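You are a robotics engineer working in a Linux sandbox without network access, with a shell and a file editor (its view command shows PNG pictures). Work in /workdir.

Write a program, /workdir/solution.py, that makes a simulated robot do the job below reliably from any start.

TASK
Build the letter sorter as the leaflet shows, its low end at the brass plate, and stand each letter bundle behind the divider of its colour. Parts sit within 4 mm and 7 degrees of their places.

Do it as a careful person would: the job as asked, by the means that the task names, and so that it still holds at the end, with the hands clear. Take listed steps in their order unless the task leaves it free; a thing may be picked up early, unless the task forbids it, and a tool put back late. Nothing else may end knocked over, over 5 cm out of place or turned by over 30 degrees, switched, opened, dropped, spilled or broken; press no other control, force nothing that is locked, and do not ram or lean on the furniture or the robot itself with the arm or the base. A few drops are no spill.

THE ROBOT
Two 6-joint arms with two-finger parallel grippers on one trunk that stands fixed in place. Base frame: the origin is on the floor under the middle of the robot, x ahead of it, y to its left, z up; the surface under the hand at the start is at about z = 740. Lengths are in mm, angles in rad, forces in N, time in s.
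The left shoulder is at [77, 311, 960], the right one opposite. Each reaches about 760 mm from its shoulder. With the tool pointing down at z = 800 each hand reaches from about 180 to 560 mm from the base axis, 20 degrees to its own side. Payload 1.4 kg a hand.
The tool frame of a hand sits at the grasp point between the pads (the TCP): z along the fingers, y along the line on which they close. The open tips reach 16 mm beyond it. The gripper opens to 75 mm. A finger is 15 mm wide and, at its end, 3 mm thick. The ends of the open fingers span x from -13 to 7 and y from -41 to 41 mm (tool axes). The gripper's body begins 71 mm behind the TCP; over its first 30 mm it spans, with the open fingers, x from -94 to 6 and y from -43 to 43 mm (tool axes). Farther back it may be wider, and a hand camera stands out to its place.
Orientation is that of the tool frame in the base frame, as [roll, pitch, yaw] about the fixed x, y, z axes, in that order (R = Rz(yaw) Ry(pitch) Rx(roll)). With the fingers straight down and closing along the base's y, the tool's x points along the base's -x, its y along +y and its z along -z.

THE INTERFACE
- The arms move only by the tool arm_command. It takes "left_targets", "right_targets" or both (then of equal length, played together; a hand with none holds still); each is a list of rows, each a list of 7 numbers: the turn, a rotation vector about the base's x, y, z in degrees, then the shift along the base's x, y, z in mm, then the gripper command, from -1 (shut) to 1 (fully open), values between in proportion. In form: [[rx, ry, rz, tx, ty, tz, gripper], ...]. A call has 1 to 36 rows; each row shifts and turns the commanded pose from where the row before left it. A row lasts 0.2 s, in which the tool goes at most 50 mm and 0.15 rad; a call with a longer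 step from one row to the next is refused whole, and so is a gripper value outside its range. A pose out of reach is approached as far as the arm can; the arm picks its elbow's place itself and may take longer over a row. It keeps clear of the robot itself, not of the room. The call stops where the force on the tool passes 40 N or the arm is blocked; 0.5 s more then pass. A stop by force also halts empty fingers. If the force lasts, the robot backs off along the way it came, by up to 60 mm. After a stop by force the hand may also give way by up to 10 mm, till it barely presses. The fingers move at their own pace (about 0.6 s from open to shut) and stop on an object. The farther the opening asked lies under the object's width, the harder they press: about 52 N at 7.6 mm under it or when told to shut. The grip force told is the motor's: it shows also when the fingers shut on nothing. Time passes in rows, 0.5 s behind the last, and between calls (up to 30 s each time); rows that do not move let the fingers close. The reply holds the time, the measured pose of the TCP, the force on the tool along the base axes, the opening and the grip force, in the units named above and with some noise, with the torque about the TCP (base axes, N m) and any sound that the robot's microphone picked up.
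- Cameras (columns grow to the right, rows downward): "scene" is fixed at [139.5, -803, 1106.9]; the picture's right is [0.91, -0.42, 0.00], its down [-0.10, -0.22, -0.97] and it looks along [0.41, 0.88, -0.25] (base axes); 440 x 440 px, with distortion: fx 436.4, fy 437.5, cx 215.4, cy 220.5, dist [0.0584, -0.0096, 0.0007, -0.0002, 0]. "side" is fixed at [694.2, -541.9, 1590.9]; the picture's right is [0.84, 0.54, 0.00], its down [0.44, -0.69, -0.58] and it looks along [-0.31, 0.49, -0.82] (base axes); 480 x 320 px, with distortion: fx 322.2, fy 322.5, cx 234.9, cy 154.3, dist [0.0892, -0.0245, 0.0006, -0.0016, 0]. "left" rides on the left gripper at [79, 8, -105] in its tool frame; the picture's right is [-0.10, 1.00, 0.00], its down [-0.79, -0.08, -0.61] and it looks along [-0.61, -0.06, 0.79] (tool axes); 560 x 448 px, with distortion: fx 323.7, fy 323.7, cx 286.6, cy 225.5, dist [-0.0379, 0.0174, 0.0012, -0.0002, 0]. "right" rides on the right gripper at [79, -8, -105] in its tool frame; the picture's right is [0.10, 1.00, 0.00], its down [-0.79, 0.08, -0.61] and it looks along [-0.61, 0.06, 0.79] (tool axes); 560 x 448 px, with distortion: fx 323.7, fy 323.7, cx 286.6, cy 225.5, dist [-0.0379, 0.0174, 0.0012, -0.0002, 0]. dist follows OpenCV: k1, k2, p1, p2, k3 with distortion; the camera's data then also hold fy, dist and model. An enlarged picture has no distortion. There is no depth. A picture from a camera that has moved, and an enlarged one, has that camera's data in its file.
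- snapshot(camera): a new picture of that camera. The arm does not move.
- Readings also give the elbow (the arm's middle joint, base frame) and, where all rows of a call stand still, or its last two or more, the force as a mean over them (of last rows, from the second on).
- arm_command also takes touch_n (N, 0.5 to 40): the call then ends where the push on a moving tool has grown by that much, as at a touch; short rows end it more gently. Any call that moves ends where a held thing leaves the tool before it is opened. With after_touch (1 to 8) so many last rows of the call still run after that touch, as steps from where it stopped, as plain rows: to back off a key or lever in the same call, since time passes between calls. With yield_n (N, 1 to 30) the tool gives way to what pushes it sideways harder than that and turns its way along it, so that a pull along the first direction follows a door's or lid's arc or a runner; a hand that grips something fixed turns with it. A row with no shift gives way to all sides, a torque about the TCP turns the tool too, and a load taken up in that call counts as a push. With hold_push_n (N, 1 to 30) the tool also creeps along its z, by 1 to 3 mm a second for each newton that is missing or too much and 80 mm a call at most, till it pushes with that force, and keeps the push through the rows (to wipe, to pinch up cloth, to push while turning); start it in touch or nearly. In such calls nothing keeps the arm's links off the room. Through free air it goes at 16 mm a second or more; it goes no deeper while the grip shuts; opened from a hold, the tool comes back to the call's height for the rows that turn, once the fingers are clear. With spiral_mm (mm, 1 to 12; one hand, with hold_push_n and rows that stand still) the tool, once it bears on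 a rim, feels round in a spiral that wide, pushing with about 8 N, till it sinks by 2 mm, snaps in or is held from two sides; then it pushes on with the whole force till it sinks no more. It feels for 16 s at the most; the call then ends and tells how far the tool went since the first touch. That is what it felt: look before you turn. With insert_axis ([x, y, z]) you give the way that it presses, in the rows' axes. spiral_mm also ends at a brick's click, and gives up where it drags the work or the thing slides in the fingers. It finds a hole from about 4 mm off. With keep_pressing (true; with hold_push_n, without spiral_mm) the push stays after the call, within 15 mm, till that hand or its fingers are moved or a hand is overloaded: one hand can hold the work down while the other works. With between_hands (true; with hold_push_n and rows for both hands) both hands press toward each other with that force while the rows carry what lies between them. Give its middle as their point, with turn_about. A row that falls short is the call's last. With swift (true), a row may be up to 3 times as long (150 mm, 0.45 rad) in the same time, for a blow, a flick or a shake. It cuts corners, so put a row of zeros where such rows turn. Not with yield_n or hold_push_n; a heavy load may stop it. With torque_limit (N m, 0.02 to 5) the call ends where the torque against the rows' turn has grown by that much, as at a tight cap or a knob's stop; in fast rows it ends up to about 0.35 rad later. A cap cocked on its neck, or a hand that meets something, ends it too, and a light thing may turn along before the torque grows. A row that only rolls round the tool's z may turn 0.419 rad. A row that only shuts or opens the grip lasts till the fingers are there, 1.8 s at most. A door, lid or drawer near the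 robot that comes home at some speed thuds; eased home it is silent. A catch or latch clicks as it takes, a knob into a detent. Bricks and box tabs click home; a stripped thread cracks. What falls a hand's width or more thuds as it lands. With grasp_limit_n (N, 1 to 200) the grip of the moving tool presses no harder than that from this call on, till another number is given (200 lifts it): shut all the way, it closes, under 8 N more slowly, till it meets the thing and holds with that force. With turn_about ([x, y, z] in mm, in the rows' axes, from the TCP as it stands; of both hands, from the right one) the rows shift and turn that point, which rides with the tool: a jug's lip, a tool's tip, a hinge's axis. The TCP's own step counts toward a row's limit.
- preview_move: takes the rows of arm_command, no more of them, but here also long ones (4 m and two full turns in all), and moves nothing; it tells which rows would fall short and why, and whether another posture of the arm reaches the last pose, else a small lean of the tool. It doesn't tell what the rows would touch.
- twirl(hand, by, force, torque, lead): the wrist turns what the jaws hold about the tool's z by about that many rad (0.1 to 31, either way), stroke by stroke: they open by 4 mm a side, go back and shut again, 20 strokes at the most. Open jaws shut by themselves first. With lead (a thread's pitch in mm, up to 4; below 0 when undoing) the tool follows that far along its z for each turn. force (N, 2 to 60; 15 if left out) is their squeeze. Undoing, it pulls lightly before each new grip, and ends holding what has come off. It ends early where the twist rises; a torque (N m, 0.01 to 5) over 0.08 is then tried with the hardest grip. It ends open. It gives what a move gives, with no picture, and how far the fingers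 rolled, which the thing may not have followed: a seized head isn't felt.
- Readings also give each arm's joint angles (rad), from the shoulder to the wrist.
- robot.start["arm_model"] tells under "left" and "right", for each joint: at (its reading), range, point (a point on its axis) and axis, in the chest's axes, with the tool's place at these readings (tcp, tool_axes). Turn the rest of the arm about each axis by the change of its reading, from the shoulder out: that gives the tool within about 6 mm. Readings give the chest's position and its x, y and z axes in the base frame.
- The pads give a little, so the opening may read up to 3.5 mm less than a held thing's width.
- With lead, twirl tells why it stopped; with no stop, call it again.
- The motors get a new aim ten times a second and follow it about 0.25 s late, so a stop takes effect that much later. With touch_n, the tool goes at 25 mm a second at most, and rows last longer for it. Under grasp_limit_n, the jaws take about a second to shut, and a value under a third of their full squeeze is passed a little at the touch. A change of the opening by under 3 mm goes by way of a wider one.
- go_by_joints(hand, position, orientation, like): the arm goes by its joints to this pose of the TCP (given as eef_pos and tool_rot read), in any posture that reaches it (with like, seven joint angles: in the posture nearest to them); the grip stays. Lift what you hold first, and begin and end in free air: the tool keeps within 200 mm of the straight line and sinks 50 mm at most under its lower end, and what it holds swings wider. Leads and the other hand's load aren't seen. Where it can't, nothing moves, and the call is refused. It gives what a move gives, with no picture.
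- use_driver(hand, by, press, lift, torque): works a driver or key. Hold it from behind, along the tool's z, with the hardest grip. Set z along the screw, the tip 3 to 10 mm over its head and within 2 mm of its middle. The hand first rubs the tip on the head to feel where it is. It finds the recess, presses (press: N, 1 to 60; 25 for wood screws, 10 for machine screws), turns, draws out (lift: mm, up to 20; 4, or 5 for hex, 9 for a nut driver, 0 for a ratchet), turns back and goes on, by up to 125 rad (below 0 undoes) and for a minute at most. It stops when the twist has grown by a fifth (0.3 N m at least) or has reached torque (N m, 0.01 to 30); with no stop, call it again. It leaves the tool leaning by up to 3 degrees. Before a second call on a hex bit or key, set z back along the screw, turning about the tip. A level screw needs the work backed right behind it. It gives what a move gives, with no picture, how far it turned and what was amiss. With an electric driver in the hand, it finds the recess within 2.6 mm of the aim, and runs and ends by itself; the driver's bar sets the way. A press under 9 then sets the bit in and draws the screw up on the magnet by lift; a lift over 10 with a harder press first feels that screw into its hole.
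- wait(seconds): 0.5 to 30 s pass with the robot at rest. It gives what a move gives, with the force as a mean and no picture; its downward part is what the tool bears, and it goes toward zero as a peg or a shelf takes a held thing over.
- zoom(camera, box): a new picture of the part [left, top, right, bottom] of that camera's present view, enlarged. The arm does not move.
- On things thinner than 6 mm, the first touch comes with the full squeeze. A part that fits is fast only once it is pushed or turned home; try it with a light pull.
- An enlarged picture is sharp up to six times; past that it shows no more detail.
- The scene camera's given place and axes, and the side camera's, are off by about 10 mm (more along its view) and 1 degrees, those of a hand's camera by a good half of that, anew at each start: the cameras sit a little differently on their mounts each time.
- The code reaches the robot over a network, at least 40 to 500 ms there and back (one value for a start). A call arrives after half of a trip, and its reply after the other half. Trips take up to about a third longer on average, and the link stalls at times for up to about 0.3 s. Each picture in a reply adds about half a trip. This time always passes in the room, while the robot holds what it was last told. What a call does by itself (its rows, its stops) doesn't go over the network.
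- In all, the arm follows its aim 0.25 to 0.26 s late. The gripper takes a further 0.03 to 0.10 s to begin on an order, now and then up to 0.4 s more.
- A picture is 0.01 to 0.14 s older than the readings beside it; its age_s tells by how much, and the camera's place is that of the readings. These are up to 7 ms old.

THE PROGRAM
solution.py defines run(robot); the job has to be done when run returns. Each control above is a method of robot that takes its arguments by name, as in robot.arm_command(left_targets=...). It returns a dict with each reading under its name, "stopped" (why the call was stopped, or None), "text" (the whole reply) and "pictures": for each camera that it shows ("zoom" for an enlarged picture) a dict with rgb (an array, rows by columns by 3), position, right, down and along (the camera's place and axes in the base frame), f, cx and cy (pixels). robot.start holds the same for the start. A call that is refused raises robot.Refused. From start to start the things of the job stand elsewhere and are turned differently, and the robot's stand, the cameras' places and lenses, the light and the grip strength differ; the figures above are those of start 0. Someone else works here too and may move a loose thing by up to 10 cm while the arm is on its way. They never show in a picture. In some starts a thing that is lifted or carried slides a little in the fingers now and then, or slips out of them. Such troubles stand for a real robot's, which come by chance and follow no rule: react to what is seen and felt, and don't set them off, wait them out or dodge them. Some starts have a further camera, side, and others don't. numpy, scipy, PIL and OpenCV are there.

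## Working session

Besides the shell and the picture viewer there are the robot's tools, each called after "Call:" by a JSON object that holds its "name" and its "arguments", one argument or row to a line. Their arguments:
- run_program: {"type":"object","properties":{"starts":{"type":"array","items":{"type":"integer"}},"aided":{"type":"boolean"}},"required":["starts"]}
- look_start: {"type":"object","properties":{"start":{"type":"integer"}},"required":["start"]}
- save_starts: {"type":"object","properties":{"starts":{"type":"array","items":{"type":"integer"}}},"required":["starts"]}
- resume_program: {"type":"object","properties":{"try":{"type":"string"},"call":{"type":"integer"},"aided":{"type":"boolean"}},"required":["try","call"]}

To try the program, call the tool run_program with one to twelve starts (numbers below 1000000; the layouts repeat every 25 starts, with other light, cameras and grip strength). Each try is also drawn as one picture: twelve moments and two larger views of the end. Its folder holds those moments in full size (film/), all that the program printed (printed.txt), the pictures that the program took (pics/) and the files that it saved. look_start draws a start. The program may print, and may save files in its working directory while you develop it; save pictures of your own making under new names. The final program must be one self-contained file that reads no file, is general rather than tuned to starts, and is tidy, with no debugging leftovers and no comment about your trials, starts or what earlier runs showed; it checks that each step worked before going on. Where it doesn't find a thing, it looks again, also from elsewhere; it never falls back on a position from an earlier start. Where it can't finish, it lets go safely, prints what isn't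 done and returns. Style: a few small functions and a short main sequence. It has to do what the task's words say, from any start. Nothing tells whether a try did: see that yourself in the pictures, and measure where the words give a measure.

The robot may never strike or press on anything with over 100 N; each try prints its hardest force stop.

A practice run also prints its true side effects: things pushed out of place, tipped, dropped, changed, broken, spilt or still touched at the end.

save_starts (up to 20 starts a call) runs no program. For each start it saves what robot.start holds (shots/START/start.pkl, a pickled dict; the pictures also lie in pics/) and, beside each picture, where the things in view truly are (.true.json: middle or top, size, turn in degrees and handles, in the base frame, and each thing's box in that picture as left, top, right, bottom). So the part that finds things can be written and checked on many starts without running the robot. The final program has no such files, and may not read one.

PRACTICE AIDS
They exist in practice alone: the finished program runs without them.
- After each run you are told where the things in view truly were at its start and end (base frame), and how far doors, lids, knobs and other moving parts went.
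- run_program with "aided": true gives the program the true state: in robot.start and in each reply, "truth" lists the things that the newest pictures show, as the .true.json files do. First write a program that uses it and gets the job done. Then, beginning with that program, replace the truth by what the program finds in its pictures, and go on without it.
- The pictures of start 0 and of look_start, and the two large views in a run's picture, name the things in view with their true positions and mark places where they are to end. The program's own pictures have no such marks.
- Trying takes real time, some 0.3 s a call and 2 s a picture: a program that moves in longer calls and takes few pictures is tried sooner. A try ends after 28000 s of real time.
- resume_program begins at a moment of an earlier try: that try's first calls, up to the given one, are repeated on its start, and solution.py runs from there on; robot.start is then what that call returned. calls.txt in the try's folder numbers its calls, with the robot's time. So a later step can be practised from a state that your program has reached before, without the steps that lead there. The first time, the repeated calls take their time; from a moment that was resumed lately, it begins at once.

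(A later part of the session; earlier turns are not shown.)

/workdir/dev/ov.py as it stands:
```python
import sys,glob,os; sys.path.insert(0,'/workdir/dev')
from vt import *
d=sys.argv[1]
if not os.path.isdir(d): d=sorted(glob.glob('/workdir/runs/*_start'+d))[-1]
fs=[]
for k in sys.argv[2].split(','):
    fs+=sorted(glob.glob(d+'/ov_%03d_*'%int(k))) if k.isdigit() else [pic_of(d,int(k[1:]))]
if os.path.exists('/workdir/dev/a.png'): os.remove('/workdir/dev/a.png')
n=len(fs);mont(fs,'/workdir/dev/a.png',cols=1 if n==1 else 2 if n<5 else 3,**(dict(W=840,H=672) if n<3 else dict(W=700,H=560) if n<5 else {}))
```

Call:
{"name": "run_program", "arguments": {
  "starts": [1,2,5,7,8,9,10,11],
  "aided": true
}}

```text
start 1: the program ran to its end; ended at 306 s after 113 calls; force stops 0; side effects: ls rail1 is still touched; picture: runs/019_start1/film.png
truly, at the start (base frame, mm): sorter plinth middle [506.0, 22.0, 752.0], turned -76.0 degrees; stepped rail middle [584.0, 269.0, 797.0], turned -105.0 degrees; stepped rail middle [619.0, 259.0, 797.0], turned -105.0 degrees; green divider middle [512.0, 288.0, 794.0], turned -105.0 degrees; yellow divider middle [405.0, 318.0, 794.0], turned -105.0 degrees; red divider middle [548.0, 279.0, 794.0], turned -105.0 degrees; blue divider middle [441.0, 308.0, 794.0], turned -105.0 degrees; black divider middle [477.0, 298.0, 794.0], turned -105.0 degrees; green letter bundle middle [570.0, -282.0, 793.0], turned -109.0 degrees; yellow letter bundle middle [460.0, -244.0, 793.0], turned -109.0 degrees; red letter bundle middle [625.0, -301.0, 793.0], turned -109.0 degrees; blue letter bundle middle [515.0, -263.0, 793.0], turned -109.0 degrees; letter holder middle [542.0, -273.0, 753.0], turned -109.0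 degrees; board holder middle [512.0, 288.0, 751.0], turned -105.0 degrees
truly, at the end (base frame, mm): sorter plinth middle [396.0, 23.0, 752.0], turned -86.0 degrees; stepped rail middle [503.0, 305.0, 797.0], turned -104.0 degrees; stepped rail middle [395.0, 73.0, 804.0], turned 4.0 degrees; green divider middle [431.0, 322.0, 794.0], turned -104.0 degrees; yellow divider middle [325.0, 351.0, 794.0], turned -104.0 degrees; red divider middle [466.0, 312.0, 794.0], turned -104.0 degrees; blue divider middle [359.0, 341.0, 794.0], turned -104.0 degrees; black divider middle [391.0, 332.0, 794.0], turned -104.0 degrees; green letter bundle middle [570.0, -282.0, 793.0], turned -109.0 degrees; yellow letter bundle middle [460.0, -244.0, 793.0], turned -109.0 degrees; red letter bundle middle [625.0, -301.0, 793.0], turned -109.0 degrees; blue letter bundle middle [515.0, -263.0, 793.0], turned -109.0 degrees; board holder middle [430.0, 322.0, 751.0], turned -104.0 degrees; letter holder middle [542.0, -273.0, 753.0], turned -109.0 degrees; sorter leaflet middle [823.0, -34.0, 873.0], turned -98.0 degrees
Trying again: the left hand has been held up on its way.
Trying again: the left hand has been held up on its way.
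Trying again: the left hand has been held up on its way.
Trying again: the left hand has been held up on its way.
Trying again: the left hand has been held up on its way.
Trying again: the left hand has been held up on its way.
Trying again: the first rail has not gone in.
Trying again: the first rail has not gone in.
 again')
<run_path>.Trouble: one step fails again and again

calls 113 t 305.2 cpu 137

start 2: the program ran to its end; ended at 1062 s after 492 calls; force stops 0; side effects: none; picture: runs/019_start2/film.png
truly, at the start (base frame, mm): sorter plinth middle [535.0, -122.0, 752.0], turned -92.0 degrees; stepped rail middle [594.0, 127.0, 797.0], turned -106.0 degrees; stepped rail middle [630.0, 117.0, 797.0], turned -106.0 degrees; green divider middle [523.0, 148.0, 794.0], turned -106.0 degrees; yellow divider middle [417.0, 180.0, 794.0], turned -106.0 degrees; red divider middle [559.0, 138.0, 794.0], turned -106.0 degrees; blue divider middle [452.0, 169.0, 794.0], turned -106.0 degrees; black divider middle [488.0, 159.0, 794.0], turned -106.0 degrees; green letter bundle middle [578.0, -326.0, 793.0], turned -86.0 degrees; yellow letter bundle middle [463.0, -334.0, 793.0], turned -86.0 degrees; red letter bundle middle [636.0, -321.0, 793.0], turned -86.0 degrees; blue letter bundle middle [520.0, -330.0, 793.0], turned -86.0 degrees; letter holder middle [549.0, -328.0, 753.0], turned -86.0 degrees
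truly, at the end (base frame, mm): sorter plinth middle [445.0, -61.0, 752.0], turned -93.0 degrees; stepped rail middle [443.0, -111.0, 799.0], turned -3.0 degrees; stepped rail middle [448.0, -11.0, 799.0], turned -3.0 degrees; green divider middle [366.0, -57.0, 812.0], turned -93.0 degrees; yellow divider middle [405.0, -59.0, 826.0], turned -93.0 degrees; red divider middle [445.0, -61.0, 840.0], turned -93.0 degrees; blue divider middle [485.0, -63.0, 854.0], turned 87.0 degrees; black divider middle [527.0, -65.0, 868.0], turned 87.0 degrees; green letter bundle middle [385.0, -58.0, 851.0], turned -93.0 degrees; yellow letter bundle middle [425.0, -60.0, 865.0], turned -93.0 degrees; red letter bundle middle [466.0, -62.0, 879.0], turned 87.0 degrees; blue letter bundle middle [506.0, -63.0, 893.0], turned -93.0 degrees; board holder middle [529.0, 165.0, 751.0], turned -110.0 degrees; letter holder middle [549.0, -325.0, 753.0], turned -85.0 degrees
Trying again: the second rail has not gone in.
Trying again: the second rail has not gone in.
Trying again: the second rail has not gone in.
calls 492 t 1062.3 cpu 260

start 5: the program ran to its end; ended at 483 s after 257 calls; force stops 0; side effects: none; picture: runs/019_start5/film.png
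truly, at the start (base frame, mm): sorter plinth middle [447.0, -93.0, 752.0], turned -98.0 degrees; stepped rail middle [562.0, 157.0, 797.0], turned -104.0 degrees; stepped rail middle [598.0, 148.0, 797.0], turned -104.0 degrees; green divider middle [490.0, 174.0, 794.0], turned -104.0 degrees; yellow divider middle [382.0, 200.0, 794.0], turned -104.0 degrees; red divider middle [526.0, 165.0, 794.0], turned -104.0 degrees; blue divider middle [418.0, 192.0, 794.0], turned -104.0 degrees; black divider middle [454.0, 183.0, 794.0], turned -104.0 degrees; green letter bundle middle [554.0, -312.0, 793.0], turned -86.0 degrees; yellow letter bundle middle [438.0, -320.0, 793.0], turned -86.0 degrees; red letter bundle middle [612.0, -307.0, 793.0], turned -86.0 degrees; blue letter bundle middle [496.0, -316.0, 793.0], turned -86.0 degrees; letter holder middle [525.0, -314.0, 753.0], turned -86.0 degrees; board holder middle [490.0, 174.0, 751.0], turned -104.0 degrees
truly, at the end (base frame, mm): sorter plinth middle [396.0, -38.0, 752.0], turned -98.0 degrees; stepped rail middle [389.0, -88.0, 799.0], turned -8.0 degrees; stepped rail middle [403.0, 12.0, 799.0], turned -8.0 degrees; green divider middle [317.0, -27.0, 812.0], turned -98.0 degrees; yellow divider middle [335.0, 286.0, 794.0], turned -107.0 degrees; red divider middle [396.0, -38.0, 840.0], turned -98.0 degrees; blue divider middle [436.0, -44.0, 854.0], turned -98.0 degrees; black divider middle [475.0, -49.0, 868.0], turned -98.0 degrees; green letter bundle middle [554.0, -312.0, 793.0], turned -86.0 degrees; yellow letter bundle middle [438.0, -320.0, 793.0], turned -86.0 degrees; red letter bundle middle [612.0, -307.0, 793.0], turned -86.0 degrees; blue letter bundle middle [496.0,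 -316.0, 793.0], turned -86.0 degrees; board holder middle [440.0, 238.0, 751.0], turned -107.0 degrees; letter holder middle [525.0, -314.0, 753.0], turned -86.0 degrees
Trying again: the board holder is not where it was.
un_path>.Trouble: the left hand has been held up on its way

calls 257 t 483.2 cpu 130

start 7: the program ran to its end; ended at 768 s after 410 calls; force stops 0; side effects: none; picture: runs/019_start7/film.png
truly, at the start (base frame, mm): sorter plinth middle [504.0, -29.0, 752.0], turned -95.0 degrees; stepped rail middle [526.0, 211.0, 797.0], turned -88.0 degrees; stepped rail middle [563.0, 212.0, 797.0], turned -88.0 degrees; green divider middle [452.0, 209.0, 794.0], turned -88.0 degrees; yellow divider middle [341.0, 206.0, 794.0], turned -88.0 degrees; red divider middle [489.0, 210.0, 794.0], turned -88.0 degrees; blue divider middle [378.0, 207.0, 794.0], turned -88.0 degrees; black divider middle [415.0, 208.0, 794.0], turned -88.0 degrees; green letter bundle middle [568.0, -279.0, 793.0], turned -104.0 degrees; yellow letter bundle middle [455.0, -252.0, 793.0], turned -104.0 degrees; red letter bundle middle [624.0, -293.0, 793.0], turned -104.0 degrees; blue letter bundle middle [512.0, -265.0, 793.0], turned -104.0 degrees; board holder middle [452.0, 209.0, 751.0], turned -88.0 degrees; letter holder middle [540.0, -272.0, 753.0], turned -104.0 degrees
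truly, at the end (base frame, mm): sorter plinth middle [401.0, -18.0, 752.0], turned -96.0 degrees; stepped rail middle [396.0, -68.0, 799.0], turned -6.0 degrees; stepped rail middle [407.0, 31.0, 799.0], turned -6.0 degrees; green divider middle [322.0, -10.0, 812.0], turned -96.0 degrees; yellow divider middle [361.0, -14.0, 826.0], turned -96.0 degrees; red divider middle [401.0, -18.0, 840.0], turned -96.0 degrees; blue divider middle [441.0, -23.0, 854.0], turned -96.0 degrees; black divider middle [481.0, -27.0, 868.0], turned -96.0 degrees; green letter bundle middle [342.0, -12.0, 851.0], turned -96.0 degrees; yellow letter bundle middle [381.0, -17.0, 865.0], turned -96.0 degrees; red letter bundle middle [423.0, -21.0, 879.0], turned -97.0 degrees; blue letter bundle middle [461.0, -24.0, 893.0], turned -96.0 degrees; board holder middle [441.0, 208.0, 751.0], turned -90.0 degrees; letter holder middle [548.0, -276.0, 753.0], turned -105.0 degrees
Trying again: the right arm has come to the end of its reach.
Trying again: the right arm has come to the end of its reach.
Trying again: the right arm has come to the end of its reach.
Trying again: the right arm has come to the end of its reach.
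calls 410 t 768.2 cpu 211

start 8: the program ran to its end; ended at 870 s after 429 calls; force stops 0; side effects: none; picture: runs/019_start8/film.png
truly, at the start (base frame, mm): sorter plinth middle [482.0, 7.0, 752.0], turned -89.0 degrees; stepped rail middle [540.0, 235.0, 797.0], turned -102.0 degrees; stepped rail middle [576.0, 227.0, 797.0], turned -102.0 degrees; green divider middle [468.0, 250.0, 794.0], turned -102.0 degrees; yellow divider middle [359.0, 274.0, 794.0], turned -102.0 degrees; red divider middle [504.0, 243.0, 794.0], turned -102.0 degrees; blue divider middle [395.0, 266.0, 794.0], turned -102.0 degrees; black divider middle [431.0, 258.0, 794.0], turned -102.0 degrees; green letter bundle middle [560.0, -229.0, 793.0], turned -73.0 degrees; yellow letter bundle middle [449.0, -263.0, 793.0], turned -73.0 degrees; red letter bundle middle [616.0, -213.0, 793.0], turned -73.0 degrees; blue letter bundle middle [505.0, -246.0, 793.0], turned -73.0 degrees; letter holder middle [533.0, -238.0, 753.0], turned -73.0 degrees; board holder middle [468.0, 250.0, 751.0], turned -102.0 degrees
truly, at the end (base frame, mm): sorter plinth middle [407.0, -2.0, 752.0], turned -78.0 degrees; stepped rail middle [418.0, -51.0, 799.0], turned 12.0 degrees; stepped rail middle [397.0, 47.0, 799.0], turned 12.0 degrees; green divider middle [329.0, -19.0, 812.0], turned -78.0 degrees; yellow divider middle [368.0, -11.0, 826.0], turned -78.0 degrees; red divider middle [407.0, -2.0, 840.0], turned -78.0 degrees; blue divider middle [446.0, 7.0, 854.0], turned -78.0 degrees; black divider middle [485.0, 14.0, 868.0], turned 102.0 degrees; green letter bundle middle [348.0, -15.0, 851.0], turned -78.0 degrees; yellow letter bundle middle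 [387.0, -5.0, 865.0], turned -78.0 degrees; red letter bundle middle [428.0, 2.0, 879.0], turned 103.0 degrees; blue letter bundle middle [465.0, 10.0, 893.0], turned 102.0 degrees; board holder middle [457.0, 251.0, 751.0], turned -102.0 degrees; letter holder middle [545.0, -237.0, 753.0], turned -75.0 degrees
Trying again: the first rail has not gone in.
Trying again: the left hand has been held up on its way.
Trying again: the left arm has come to the end of its reach.
Trying again: the left hand has been held up on its way.
Trying again: the left hand has been held up on its way.
Trying again: the left hand has been held up on its way.
Trying again: the left hand has been held up on its way.
Trying again: the left arm has come to the end of its reach.
calls 429 t 869.9 cpu 279

start 9: the program ran to its end; ended at 860 s after 397 calls; force stops 0; side effects: none; picture: runs/019_start9/film.png
truly, at the start (base frame, mm): sorter plinth middle [435.0, -90.0, 752.0], turned -98.0 degrees; stepped rail middle [507.0, 161.0, 797.0], turned -107.0 degrees; stepped rail middle [542.0, 150.0, 797.0], turned -107.0 degrees; green divider middle [436.0, 182.0, 794.0], turned -107.0 degrees; yellow divider middle [330.0, 215.0, 794.0], turned -107.0 degrees; red divider middle [471.0, 172.0, 794.0], turned -107.0 degrees; blue divider middle [365.0, 204.0, 794.0], turned -107.0 degrees; black divider middle [401.0, 193.0, 794.0], turned -107.0 degrees; green letter bundle middle [434.0, -332.0, 793.0], turned -98.0 degrees; yellow letter bundle middle [319.0, -316.0, 793.0], turned -98.0 degrees; red letter bundle middle [491.0, -340.0, 793.0], turned -98.0 degrees; blue letter bundle middle [376.0, -324.0, 793.0], turned -98.0 degrees; letter holder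 middle [405.0, -328.0, 753.0], turned -98.0 degrees; board holder middle [436.0, 182.0, 751.0], turned -107.0 degrees
truly, at the end (base frame, mm): sorter plinth middle [358.0, -68.0, 752.0], turned -100.0 degrees; stepped rail middle [350.0, -117.0, 799.0], turned -10.0 degrees; stepped rail middle [367.0, -19.0, 799.0], turned -10.0 degrees; green divider middle [280.0, -54.0, 812.0], turned -99.0 degrees; yellow divider middle [319.0, -62.0, 826.0], turned -100.0 degrees; red divider middle [358.0, -68.0, 840.0], turned -100.0 degrees; blue divider middle [397.0, -75.0, 854.0], turned -100.0 degrees; black divider middle [437.0, -81.0, 868.0], turned -100.0 degrees; green letter bundle middle [298.0, -58.0, 851.0], turned -100.0 degrees; yellow letter bundle middle [338.0, -65.0, 865.0], turned -100.0 degrees; red letter bundle middle [379.0, -70.0, 879.0], turned -100.0 degrees; blue letter bundle middle [419.0, -79.0, 893.0], turned -100.0 degrees; board holder middle [424.0, 185.0, 751.0], turned -107.0 degrees; letter holder middle [405.0, -328.0, 753.0], turned -98.0 degrees
Trying again: the green divider is not seen in the hand.
Trying again: the left arm has come to the end of its reach.
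Trying again: the left arm has come to the end of its reach.
Trying again: the left arm has come to the end of its reach.
Trying again: the right arm has come to the end of its reach.
Trying again: the right arm has come to the end of its reach.
calls 397 t 860.1 cpu 247

start 10: the program ran to its end; ended at 362 s after 80 calls; force stops 0; side effects: none; picture: runs/019_start10/film.png
truly, at the start (base frame, mm): sorter plinth middle [451.0, 5.0, 752.0], turned -113.0 degrees; stepped rail middle [488.0, 265.0, 797.0], turned -106.0 degrees; stepped rail middle [524.0, 254.0, 797.0], turned -106.0 degrees; green divider middle [417.0, 285.0, 794.0], turned -106.0 degrees; yellow divider middle [311.0, 316.0, 794.0], turned -106.0 degrees; red divider middle [453.0, 275.0, 794.0], turned -106.0 degrees; blue divider middle [346.0, 305.0, 794.0], turned -106.0 degrees; black divider middle [382.0, 295.0, 794.0], turned -106.0 degrees; green letter bundle middle [467.0, -289.0, 793.0], turned -111.0 degrees; yellow letter bundle middle [359.0, -248.0, 793.0], turned -111.0 degrees; red letter bundle middle [522.0, -309.0, 793.0], turned -111.0 degrees; blue letter bundle middle [413.0, -268.0, 793.0], turned -111.0 degrees; board holder middle [417.0, 285.0, 751.0], turned -106.0 degrees; letter holder middle [440.0, -279.0, 753.0], turned -111.0 degrees
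truly, at the end (base frame, mm): sorter plinth middle [451.0, 5.0, 752.0], turned -113.0 degrees; stepped rail middle [488.0, 265.0, 797.0], turned -106.0 degrees; stepped rail middle [524.0, 254.0, 797.0], turned -106.0 degrees; green divider middle [417.0, 285.0, 794.0], turned -106.0 degrees; yellow divider middle [311.0, 316.0, 794.0], turned -106.0 degrees; red divider middle [453.0, 275.0, 794.0], turned -106.0 degrees; blue divider middle [346.0, 305.0, 794.0], turned -106.0 degrees; black divider middle [382.0, 295.0, 794.0], turned -106.0 degrees; green letter bundle middle [467.0, -289.0, 793.0], turned -111.0 degrees; yellow letter bundle middle [359.0, -248.0, 793.0], turned -111.0 degrees; red letter bundle middle [522.0, -309.0, 793.0], turned -111.0 degrees; blue letter bundle middle [413.0, -268.0, 793.0], turned -111.0 degrees; board holder middle [417.0, 285.0, 751.0], turned -106.0 degrees; letter holder middle [440.0, -279.0, 753.0], turned -111.0 degrees
Trying again: the board holder cannot be found.
Trying again: the board holder cannot be found.
Trying again: the board holder cannot be found.
Trying again: the board holder cannot be found.
Trying again: the board holder cannot be found.
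Trying again: the board holder cannot be found.
Trying again: the board holder cannot be found.
Trying again: the board holder cannot be found.
 again')
<run_path>.Trouble: one step fails again and again

calls 80 t 362.0 cpu 281

start 11: the program ran to its end; ended at 912 s after 428 calls; force stops 1, the hardest at 41 N; side effects: none; picture: runs/019_start11/film.png
truly, at the start (base frame, mm): sorter plinth middle [517.0, -47.0, 752.0], turned -99.0 degrees; stepped rail middle [593.0, 224.0, 797.0], turned -106.0 degrees; stepped rail middle [629.0, 213.0, 797.0], turned -106.0 degrees; green divider middle [522.0, 244.0, 794.0], turned -106.0 degrees; yellow divider middle [415.0, 275.0, 794.0], turned -106.0 degrees; red divider middle [558.0, 234.0, 794.0], turned -106.0 degrees; blue divider middle [451.0, 265.0, 794.0], turned -106.0 degrees; black divider middle [486.0, 254.0, 794.0], turned -106.0 degrees; green letter bundle middle [546.0, -274.0, 793.0], turned -97.0 degrees; yellow letter bundle middle [431.0, -261.0, 793.0], turned -97.0 degrees; red letter bundle middle [604.0, -281.0, 793.0], turned -97.0 degrees; blue letter bundle middle [489.0, -268.0, 793.0], turned -97.0 degrees; letter holder middle [517.0, -271.0, 753.0], turned -97.0 degrees; board holder middle [522.0, 244.0, 751.0], turned -106.0 degrees
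truly, at the end (base frame, mm): sorter plinth middle [393.0, -50.0, 752.0], turned -100.0 degrees; stepped rail middle [385.0, -100.0, 799.0], turned -10.0 degrees; stepped rail middle [402.0, -1.0, 799.0], turned -10.0 degrees; green divider middle [315.0, -37.0, 812.0], turned -100.0 degrees; yellow divider middle [354.0, -44.0, 826.0], turned -100.0 degrees; red divider middle [394.0, -50.0, 840.0], turned 80.0 degrees; blue divider middle [433.0, -58.0, 854.0], turned -100.0 degrees; black divider middle [472.0, -64.0, 868.0], turned -100.0 degrees; green letter bundle middle [335.0, -40.0, 851.0], turned -100.0 degrees; yellow letter bundle middle [374.0, -47.0, 865.0], turned -100.0 degrees; red letter bundle middle [414.0, -54.0, 879.0], turned -100.0 degrees; blue letter bundle middle [454.0, -63.0, 893.0], turned -100.0 degrees; letter holder middle [460.0, -271.0, 753.0], turned -96.0 degrees; board holder middle [519.0, 239.0, 751.0], turned -106.0 degrees
Trying again: the left arm has come to the end of its reach.
Trying again: the left arm has come to the end of its reach.
Trying again: the right arm has come to the end of its reach.
Trying again: the right arm has come to the end of its reach.
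Trying again: the right arm has come to the end of its reach.
calls 428 t 911.7 cpu 235
```

```bash
cd /workdir/runs && grep -n -B6 -A2 '!! build' 019_start1/log.txt | cut -c1-200 | head -120
```

```text
51- 40   93   slide dragged [-111.4 -0.9 0]
52- 40   93   plinth_slide None
53- 40   93   slide board holder [0 0 0 -70 30 0]
54- 41  111    follow l 24 -> [401.4 321.9 893.8] lag [-0.1 -0.1 -0.4 0.1 1 1.4] F [1 0 0]
55- 42  112    follow l 1 -> [402 322 893] lag [0 -0.1 0 -0.6 -0.1 0.8] F [1 -1 -0]
56- 42  112    !! slide the left hand has been held up on its way
57: 42  112   !! build the left hand has been held up on its way
58- 42  112  recover
59- 42  112  build first rail
60- 42  112   plinth_slide None
61- 42  112   slide board holder [0 0 0 -70 30 0]
62- 43  130    follow l 31 -> [402.2 321 891.2] lag [0.1 -0.1 0 -0.2 2.2 2.3] F [2 0 -0]
63- 44  131    follow l 1 -> [401.8 318.8 889.4] lag [0 0 0 0.4 2.2 1.8] F [0 0 -0]
64- 44  131    !! slide the left hand has been held up on its way
65: 44  131   !! build the left hand has been held up on its way
66- 44  131  recover
67- 44  131  build first rail
68- 44  131   plinth_slide None
69- 44  131   slide board holder [0 0 0 -70 30 0]
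70- 45  149    follow l 31 -> [396.2 302.4 892.4] lag [-0.1 -0.1 -0.4 1 1.9 2.1] F [1 -1 -0]
71- 46  150    follow l 1 -> [395.3 300.8 891] lag [0 -0.1 -0.2 0.9 1.6 1.4] F [-2 0 -0]
72- 46  150    !! slide the left hand has been held up on its way
73: 46  150   !! build the left hand has been held up on its way
74- 46  150  recover
75- 46  150  build first rail
76- 46  150   plinth_slide None
77- 46  150   slide board holder [0 0 0 -70 30 0]
78- 47  168    follow l 31 -> [404.3 323.2 892.4] lag [0.3 -0.2 -0.3 -0.8 1.7 1.7] F [1 0 -0]
79- 48  169    follow l 1 -> [404.4 321.5 891.7] lag [0 0 -0.3 -0.1 1.7 0.7] F [1 0 -1]
80- 48  169    !! slide the left hand has been held up on its way
81: 48  169   !! build the left hand has been held up on its way
82- 48  169  recover
83- 48  169  build first rail
84- 48  169   plinth_slide None
85- 48  169   slide board holder [0 0 0 -70 30 0]
86- 49  186    follow l 31 -> [396.2 302.5 891.8] lag [-0.1 -0.1 -0.5 0.5 1.3 1.6] F [1 -1 -0]
87- 50  187    follow l 1 -> [395.2 301.1 891.3] lag [0 0 -0.3 1 1.4 0.5] F [0 0 0]
88- 50  187    !! slide the left hand has been held up on its way
89: 50  187   !! build the left hand has been held up on its way
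90- 50  187  recover
91- 50  187  build first rail
--
128- 79  248   follow l 2 -> [520.6 245.3 837.4] lag [0.1 0 0.1 0.6 0.6 0.8] F [4 0 -0]
129- 80  248   sight r plinth 0.89 (9) e [-1.9 4 -3.1 -1.5 -1.3 -10.3] err [-2.9 9.7] -0.2
130- 80  248   put first rail
131- 81  254    follow l 25 -> [452.2 87.3 943] lag [0 0.1 0.1 -0.7 -0.1 0.7] F [-1 2 -1]
132- 82  255    follow l 1 -> [452.2 86.9 943.4] lag [0 0 0 0 0.4 -0.4] F [-1 0 -0]
133- 82  255    !! put the left hand has been held up on its way
134: 82  255   !! build the left hand has been held up on its way
135- 82  255  recover
136- 82  255  build first rail
--
151- 95  278    sight r plinth 0.82 (8) e [-1.4 4.7 -3.1 -1.9 -1.1 -11.6] err [-1 6.1] -0.5
152- 96  278    watch 0.92 0.87 off [-0.2 0.1 0 0.5 0.3 20.1] hold [0.6 -0.2 0.2 -1 0.3 -1.1] err [-1.3 0.2 -0.9] yaw 0.0 tilt 0
153- 97  281    follow l 2 -> [455.3 82.8 816.3] lag [0 0.2 0.4 -2.4 -1.1 -3.1] F [-2 3 4]
154- 98  281    sight r plinth 0.82 (8) e [-1.4 4.8 -3.1 -1.9 -1.1 -11.4] err [-1.1 6.2] -0.5
155- 99  281    watch 0.90 0.87 off [0.3 3.2 -0.2 -0.1 0.9 4.7] hold [0.6 3.6 0.1 -5.3 0.4 4] err [-0.7 0.1 -0.4] yaw -0.2 tilt 3
156- 99  281    !! put the first rail has not gone in
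157: 99  281   !! build the first rail has not gone in
158- 99  281  recover
159- 99  281  build first rail
--
171-109  302    sight r plinth 0.85 (8) e [-2.3 3.8 -3.1 -1 -1.9 -9.1] err [-1.7 8] -0.2
172-110  302    watch 0.95 0.89 off [-0.4 -0.1 -0.2 -0.7 0.4 20.3] hold [0.1 3.9 0.2 -5 -0.5 3.5] err [-0.5 -0.2 -0.7] yaw -0.2 tilt 0
173-111  305    follow l 2 -> [453.8 85.8 815.8] lag [0.1 0.3 0.3 -1.5 0.1 -5.1] F [0 1 5]
174-112  305    sight r plinth 0.83 (8) e [-2.1 3.8 -3.1 -1.1 -1.7 -9.2] err [-1.8 9.2] -0.2
175-113  305    watch 0.92 0.88 off [0.3 3.3 -0.2 -0.8 0.4 4.9] hold [0.3 7.2 0.1 -8.7 -0.1 8.5] err [-0.2 -0.4 -0.1] yaw -0.2 tilt 3
176-113  305    !! put the first rail has not gone in
177:113  305   !! build the first rail has not gone in
178-113  305  recover
179-113  305  Traceback (most recent call last): File "solution.py", line 1320, in run try: _run(Spy(robot)) ~~~~^^^^^^^^^^^^ File "solution.py", line 1193, in run persist(build, scene, part) ~~~~~~~^
```

```bash
cd /workdir/runs && grep -h 'TEXT' 019_*/log.txt | cut -c1-330 | head -30
```

```text
114  247    TEXT left hand out of reach, approached as far as the arm can: row 22 (row 22: the arm can't take that pose from this posture; short by 5.0 mm and 0.035 rad) [[0.84, 1.1, 0.0, 0.29, 1.31, 1.83, 0.45], [0.56, -0.69, 0.0, 2.34, 0.93, 1.58, 0.14]]
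184  387   TEXT left hand out of reach, approached as far as the arm can: row 26 (row 26: joint 4 at its end (1 is at the shoulder); short by 9.0 mm and 0.122 rad) [[0.29, 0.81, 0.0, 0.74, 1.5, 1.48, -0.7], [0.39, -0.44, 0.0, 2.23, 0.7, 1.36, -0.15]]
299  618    TEXT right hand out of reach, approached as far as the arm can: row 21 (row 21: the arm would meet the other arm; short by 8.0 mm and 0.105 rad) [[0.94, 0.83, 0.0, 0.9, 1.36, 1.59, -0.82], [0.05, 0.22, 0.0, 1.65, 1.19, 1.67, 1.29]]
312  650    TEXT right hand out of reach, approached as far as the arm can: row 4 (row 4: the arm would meet the other arm; short by 7.0 mm and 0.035 rad) [[0.94, 0.83, 0.0, 0.9, 1.36, 1.59, -0.82], [0.25, 0.41, 0.0, 1.99, 0.78, 1.56, -1.23]]
314  662   TEXT right hand out of reach, approached as far as the arm can: row 2 (row 2: the arm would meet the other arm; short by 17.0 mm and 0.0 rad) [[0.94, 0.83, 0.0, 0.9, 1.36, 1.59, -0.82], [0.25, 0.4, 0.0, 1.99, 0.83, 1.56, -1.24]]
246  442    TEXT right hand out of reach, approached as far as the arm can: row 22 (row 22: the arm would meet the other arm; short by 7.0 mm and 0.07 rad) [[0.86, 0.85, 0.0, 0.88, 1.45, 1.57, -0.82], [0.07, 0.32, 0.0, 1.52, 1.28, 1.67, 1.5]]
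248  451    TEXT right hand out of reach, approached as far as the arm can: row 4 (row 4: the arm would meet the other arm; short by 7.0 mm and 0.087 rad) [[0.86, 0.85, 0.0, 0.88, 1.45, 1.57, -0.82], [0.07, 0.33, 0.0, 1.5, 1.3, 1.68, 1.49]]
250  460    TEXT right hand out of reach, approached as far as the arm can: row 5 (row 5: the arm would meet the other arm; short by 8.0 mm and 0.105 rad) [[0.86, 0.85, 0.0, 0.88, 1.45, 1.57, -0.82], [0.07, 0.33, 0.0, 1.5, 1.3, 1.69, 1.48]]
252  468    TEXT right hand out of reach, approached as far as the arm can: row 5 (row 5: the arm would meet the other arm; short by 6.0 mm and 0.07 rad) [[0.86, 0.84, 0.0, 0.88, 1.45, 1.57, -0.82], [0.1, 0.34, 0.0, 1.48, 1.31, 1.7, 1.46]]
119  249    TEXT left hand out of reach, approached as far as the arm can: row 25 (row 25: the arm can't take that pose from this posture; short by 12.0 mm and 0.122 rad) [[0.75, 1.07, 0.0, 0.33, 1.4, 2.02, 0.8], [0.09, -0.3, 0.0, 2.12, 0.91, 1.08, -0.71]]
158  380    TEXT left hand out of reach, approached as far as the arm can: row 31 (row 31: joint 4 at its end (1 is at the shoulder); short by 4.0 mm and 0.052 rad) [[0.5, 0.95, 0.0, 0.58, 1.42, 1.44, -0.63], [-0.19, -0.36, 0.0, 2.12, 0.96, 0.76, -0.9]]
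201  445    TEXT left hand out of reach, approached as far as the arm can: row 3 (row 3: the arm would meet the other arm; short by 20.0 mm and 0.035 rad) [[1.12, 0.91, 0.0, 0.88, 1.43, 1.63, -0.53], [-0.04, -0.04, 0.0, 1.86, 1.42, 0.94, -1.76]]
205  458    TEXT left hand out of reach, approached as far as the arm can: row 3 (row 3: the arm would meet the other arm; short by 4.0 mm and 0.0 rad) [[1.12, 0.9, 0.0, 0.88, 1.44, 1.62, -0.52], [0.05, -0.25, 0.0, 1.91, 1.4, 1.05, -1.42]]
209  470    TEXT left hand out of reach, approached as far as the arm can: row 2 (row 2: the arm would meet the other arm; short by 6.0 mm and 0.0 rad) [[1.13, 0.94, 0.0, 0.86, 1.44, 1.62, -0.52], [-0.03, -0.16, 0.0, 1.97, 1.33, 0.95, -1.6]]
211  478   TEXT right hand out of reach, approached as far as the arm can: row 3 (row 3: the arm would meet the other arm; short by 11.0 mm and 0.052 rad) [[1.13, 1.03, 0.0, 0.8, 1.45, 1.62, -0.52], [-0.04, -0.21, 0.0, 2.01, 1.32, 0.94, -1.57]]
213  487   TEXT right hand out of reach, approached as far as the arm can: row 3 (row 3: the arm would meet the other arm; short by 6.0 mm and 0.035 rad) [[1.13, 1.03, 0.0, 0.8, 1.45, 1.62, -0.52], [-0.04, -0.2, 0.0, 2.01, 1.33, 0.94, -1.58]]
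```

```bash
cd /workdir/runs && sed -n 137,177p 019_start1/log.txt | cut -c1-170; echo; grep -B4 -A1 '!! put.*gone in' 019_start2/log.txt 019_start8/log.txt -h | cut -c1-170
```

```text
 82  255   plinth_slide None
 83  266   follow r 4 -> [270.8 -144.6 992.2] lag [0.4 0.1 0.1 -0.3 0.3 -1.3] F [1 1 0]
 84  266   sight r plinth 0.90 (9) e [-1.3 4.7 -3 -1.9 -1 -11.6] err [-2.1 7.9] -0.4
 84  266   put first rail
 85  269    follow l 9 -> [451.1 85.6 943.6] lag [-0.4 0.4 -0.1 0.3 -0.2 0] F [-1 1 -0]
 86  269    sight r plinth 0.89 (9) e [-1.3 4.8 -3 -1.9 -1 -11.6] err [-1 6.6] -0.6
 87  269    watch 0.90 0.90 off [0.6 -1.3 0.1 -3.9 -1.8 124.8] hold [0.3 -0.1 0.1 -1.2 -0.1 -1] err [-0.2 -0.3 0.8] yaw 0.1 tilt 1
 88  273    follow l 6 -> [453.1 83.4 861.4] lag [0.1 -0.1 0.3 0 -0.1 0.4] F [-1 0 0]
 89  273    sight r plinth 0.81 (8) e [-1.4 4.8 -3.1 -1.9 -1.1 -11.5] err [-1.1 6.2] -0.5
 90  273    watch 0.91 0.87 off [-0.1 -0.1 -0.4 2.1 1.9 43.6] hold [0.5 -0.2 0.2 -1 0.2 -1.1] err [-0.9 0.5 -0.4] yaw -0.4 tilt 0
 91  276    follow l 3 -> [452.4 83.6 838] lag [0.4 -0.1 0.2 0.4 -0.8 -0.7] F [-1 0 1]
 92  276    sight r plinth 0.81 (8) e [-1.4 4.7 -3.1 -1.9 -1.1 -11.5] err [-1 6] -0.5
 93  276    watch 0.91 0.87 off [-0.2 0.1 0.1 0.3 1.2 20.9] hold [0.6 -0.2 0.2 -0.9 0.3 -1.1] err [-1.3 0.9 -0.1] yaw 0.1 tilt 0
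 94  278    follow l 2 -> [453.7 82.9 837.2] lag [0.5 -0.3 0.3 -0.1 -1 -0.6] F [-1 1 -0]
 95  278    sight r plinth 0.82 (8) e [-1.4 4.7 -3.1 -1.9 -1.1 -11.6] err [-1 6.1] -0.5
 96  278    watch 0.92 0.87 off [-0.2 0.1 0 0.5 0.3 20.1] hold [0.6 -0.2 0.2 -1 0.3 -1.1] err [-1.3 0.2 -0.9] yaw 0.0 tilt 0
 97  281    follow l 2 -> [455.3 82.8 816.3] lag [0 0.2 0.4 -2.4 -1.1 -3.1] F [-2 3 4]
 98  281    sight r plinth 0.82 (8) e [-1.4 4.8 -3.1 -1.9 -1.1 -11.4] err [-1.1 6.2] -0.5
 99  281    watch 0.90 0.87 off [0.3 3.2 -0.2 -0.1 0.9 4.7] hold [0.6 3.6 0.1 -5.3 0.4 4] err [-0.7 0.1 -0.4] yaw -0.2 tilt 3
 99  281    !! put the first rail has not gone in
 99  281   !! build the first rail has not gone in
 99  281  recover
 99  281  build first rail
 99  281   plinth_slide None
100  293   follow r 5 -> [271.9 -122.5 1050.1] lag [-0.6 0.3 -0.5 0.5 -1 -0.8] F [1 0 1]
101  293   sight r plinth 0.86 (9) e [-2 4 -3.1 -1.2 -1.6 -8.6] err [-2.5 9.8] -0.4
101  293   put first rail
102  297    follow l 10 -> [448.8 85.4 937] lag [0.3 -0.4 0 0.1 0.2 1.4] F [2 -1 0]
103  297    sight r plinth 0.87 (8) e [-2.1 3.8 -3.1 -1.1 -1.7 -9.2] err [-1.7 9.2] -0.2
104  297    watch 0.93 0.90 off [-0.2 0.9 0.8 -6.8 1 122.4] hold [0.4 3.6 0.1 -4.8 0 3.7] err [-0.6 0.4 0.4] yaw -0.2 tilt 1
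105  300    follow l 5 -> [451.9 85.3 863.4] lag [0.3 0.1 -0.2 -0.5 0.4 -2.2] F [-1 0 -1]
106  300    sight r plinth 0.84 (8) e [-2.2 3.8 -3.1 -1 -1.8 -9.1] err [-1.7 8.3] -0.2
107  300    watch 0.91 0.88 off [-0.4 -0.2 0 1 -2.1 47.2] hold [0.5 3.6 0.1 -4.7 0.1 3.4] err [-1.1 0.5 -0.8] yaw 0.0 tilt 1
108  302    follow l 3 -> [449.8 85.1 837.5] lag [0 0.4 0.2 1.1 0.8 -3.1] F [0 0 -1]
109  302    sight r plinth 0.85 (8) e [-2.3 3.8 -3.1 -1 -1.9 -9.1] err [-1.7 8] -0.2
110  302    watch 0.95 0.89 off [-0.4 -0.1 -0.2 -0.7 0.4 20.3] hold [0.1 3.9 0.2 -5 -0.5 3.5] err [-0.5 -0.2 -0.7] yaw -0.2 tilt 0
111  305    follow l 2 -> [453.8 85.8 815.8] lag [0.1 0.3 0.3 -1.5 0.1 -5.1] F [0 1 5]
112  305    sight r plinth 0.83 (8) e [-2.1 3.8 -3.1 -1.1 -1.7 -9.2] err [-1.8 9.2] -0.2
113  305    watch 0.92 0.88 off [0.3 3.3 -0.2 -0.8 0.4 4.9] hold [0.3 7.2 0.1 -8.7 -0.1 8.5] err [-0.2 -0.4 -0.1] yaw -0.2 tilt 3
113  305    !! put the first rail has not gone in
113  305   !! build the first rail has not gone in

107  245    watch 0.91 0.91 off [-8.4 -8.5 0 -0.4 -0.3 33.7] hold [0.5 -0.8 0.2 2.4 0.3 -0.3] err [-0.1 -0.1 -0.4] yaw -0.4 tilt 12
108  249    follow l 3 -> [498.5 -122.6 835.2] lag [0.4 0.2 -0.1 -0.1 0.7 -5.2] F [0 0 2]
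109  249    sight r plinth 0.91 (9 9) e [-1.8 -1.2 1 -0.3 3.4 0.3] err [2.2 4.1] -0.1
110  249    watch 0.93 0.92 off [-7.6 -5.6 -0.3 0 0.6 16] hold [0.5 0.8 0.3 0.5 0.3 1.6] err [-0.3 0.8 0.4] yaw -0.9 tilt 9
110  249    !! put the second rail has not gone in
110  249   !! build the second rail has not gone in
--
136  325    watch 0.94 0.92 off [-5.6 -5.8 0 -0.4 0.1 29.4] hold [0.5 30.3 0.1 -143.5 0.3 11] err [-0.2 0.3 -0] yaw 0.3 tilt 8
137  329    follow l 2 -> [498.2 -106.1 825.5] lag [0.3 0.1 0.2 -0.7 0.8 -3.6] F [-1 1 2]
138  329    sight r plinth 0.83 (8 7) e [-1.9 -1.3 1 -0.2 3.2 0.2] err [1.7 4.5] -0.3
139  329    watch 0.91 0.86 off [-3.8 -3.5 -0.2 0.6 0.5 7.3] hold [0.7 30.8 0.1 -143.6 0.6 12.2] err [0 0.2 0.1] yaw -0.0 tilt 5
139  329    !! put the second rail has not gone in
139  329   !! build the second rail has not gone in
--
150  357    watch 0.93 0.92 off [-4.1 -4.4 0 -1.3 -0.2 28.1] hold [0.5 30.7 0.1 -143.8 0.3 11.8] err [0.3 0.5 -0.2] yaw 0.2 tilt 6
151  360    follow l 2 -> [500.2 -108.3 826.8] lag [1.4 0.6 -0.2 -1.5 2.3 -6.4] F [1 0 4]
152  360    sight r plinth 0.82 (8 7) e [-2 -1.3 1 -0.2 3.2 0.1] err [2.2 3.8] -0.4
153  360    watch 0.96 0.87 off [-5.1 -0.3 0 0.1 -1.4 13.7] hold [0.5 34.9 0.1 -144.9 0.4 18.7] err [0 0.4 0.5] yaw -0.0 tilt 5
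153  360    !! put the second rail has not gone in
153  360   !! build the second rail has not gone in
--
 84  175    watch 0.95 0.87 off [-0.1 0 0.2 0.3 -0.1 20] hold [0.2 0.2 0.2 -0.8 -0.3 -3.1] err [-0.8 1.1 0] yaw -0.8 tilt 0
 85  178    follow l 2 -> [456.8 57 819.4] lag [-2.3 -2.9 0.2 14 -9.7 -4] F [2 0 4]
 86  178    sight r plinth 0.81 (8) e [0 -0.6 -0.1 -0.5 -4.7 1.8] err [0.5 -3.6] 0.8
 87  178    watch 0.93 0.87 off [-0.5 3.3 -0.1 -0.3 0.6 5] hold [0.3 3.7 0 -5 0.2 1.8] err [-1.2 1.1 -0.1] yaw -0.1 tilt 3
 87  178    !! put the first rail has not gone in
 87  178   !! build the first rail has not gone in
```

```bash
cd /workdir/runs && head -12 019_start10/log.txt | cut -c1-200; echo; grep -B12 -A3 '!! sight' 019_start5/log.txt | cut -c1-170; grep -B3 -A1 '!! watch' 019_start9/log.txt | cut -c1-170; grep 'slide' 019_start11/log.txt | cut -c1-170; cd ..; python3 dev/ov.py runs/019_start10 $(ls runs/019_start10/ov_* | head -3 | sed 's/.*ov_\([0-9]*\)_.*/\1/' | paste -sd,)
```

```text
  1    2  follow l 6 -> [266.8 172.7 1042.1] lag [0.2 0 0.3 -0.5 0.5 -0.1] F [-1 1 -1]
  2    2  calibrate left True [0.3 -0.1 -0.5 -7.5 0.1 -5.5]
  3    5  follow r 7 -> [266.3 -171.2 1043] lag [0 0 0.1 0.7 -2.5 -0.3] F [0 1 0]
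  4    5  calibrate right True [0.2 0.2 0 -4.1 -1.2 -5.6]
  5    6  follow l 3 -> [270.8 179.8 1040.5] lag [-0.2 0 -0.2 1.5 0.1 -1.1] F [0 0 1]
  6    6  search board holder False [5000 0] 0 err [4583 -285] 106.0 shares 0.18 0.13 0.13 0.19 0.14 0.06
  7   21  follow l 8 -> [318.9 245.5 1068.9] lag [-0.1 0.1 -0.5 -0.9 -1.7 0.6] F [0 0 2]
  8   21  search board holder False [5000 0] 0 err [4583 -285] 106.0 shares 0.07 0.06 0.07 0.07 0.07 0.05
  9   36  follow l 9 -> [347.7 335.8 1055] lag [0.3 0 0.5 0.5 1.4 1.4] F [1 0 1]
 10   36  search board holder False [5000 0] 0 err [4583 -285] 106.0 shares 0.04 0.12 0.12 0.05 0.09 0.06
 10   36  recover
 11   50  follow l 9 -> [271.3 180.4 1039.7] lag [0.4 -0.1 -0.1 0.8 -0.4 -0.2] F [1 0 0]

196  426    watch 0.73 0.60 off [7.3 -13.7 -3.9 -15.4 2.7 206.6] hold [0 0 0 1.2 -0.7 -4.5] err [-17.9 7.2 15] yaw -4.8 tilt 12
197  432    follow l 9 -> [281.5 -57.3 896.2] lag [0.4 0.4 -0.4 1.3 -0.2 -1] F [1 -1 -0]
198  432    sight r plinth 0.82 (8 6 8 8 9 7) e [1 3.9 -1.7 -0.1 -4.1 -3.2] err [1.6 -6] -0.2
198  432    !! watch the green divider is not seen in the hand
198  432    !! put the green divider is not seen in the hand
 17   50   plinth_slide [0 0 0 -120 0 0]
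 17   50   slide plinth [0 0 0 -120 0 0]
 40  101   slide dragged [-124.1 -4.5 -0]
 40  101   plinth_slide None
 40  101   slide board holder [0 0 0 -80 0 0]
 55  143   slide dragged [-69.5 9.3 -0]
 55  143   slide board holder [0 0 0 -10 0 0]
 70  169   slide dragged [-70.2 8.4 -0]
115  248   plinth_slide None
185  388   plinth_slide None
239  502   slide board holder [0 0 0 70 -15 0]
256  534   slide dragged [-73.7 9.5 -0]
256  534   slide board holder [0 0 0 70 -15 0]
271  564   slide dragged [-7.4 -3.8 -0]
298  611   slide letter holder [0 0 0 -60 0 0]
300  620    !! slide the right arm has come to the end of its reach
300  620   plinth_slide None
300  620   slide letter holder [0 0 0 -60 0 0]
313  651    !! slide the right arm has come to the end of its reach
313  651   plinth_slide None
315  663   plinth_slide None
```

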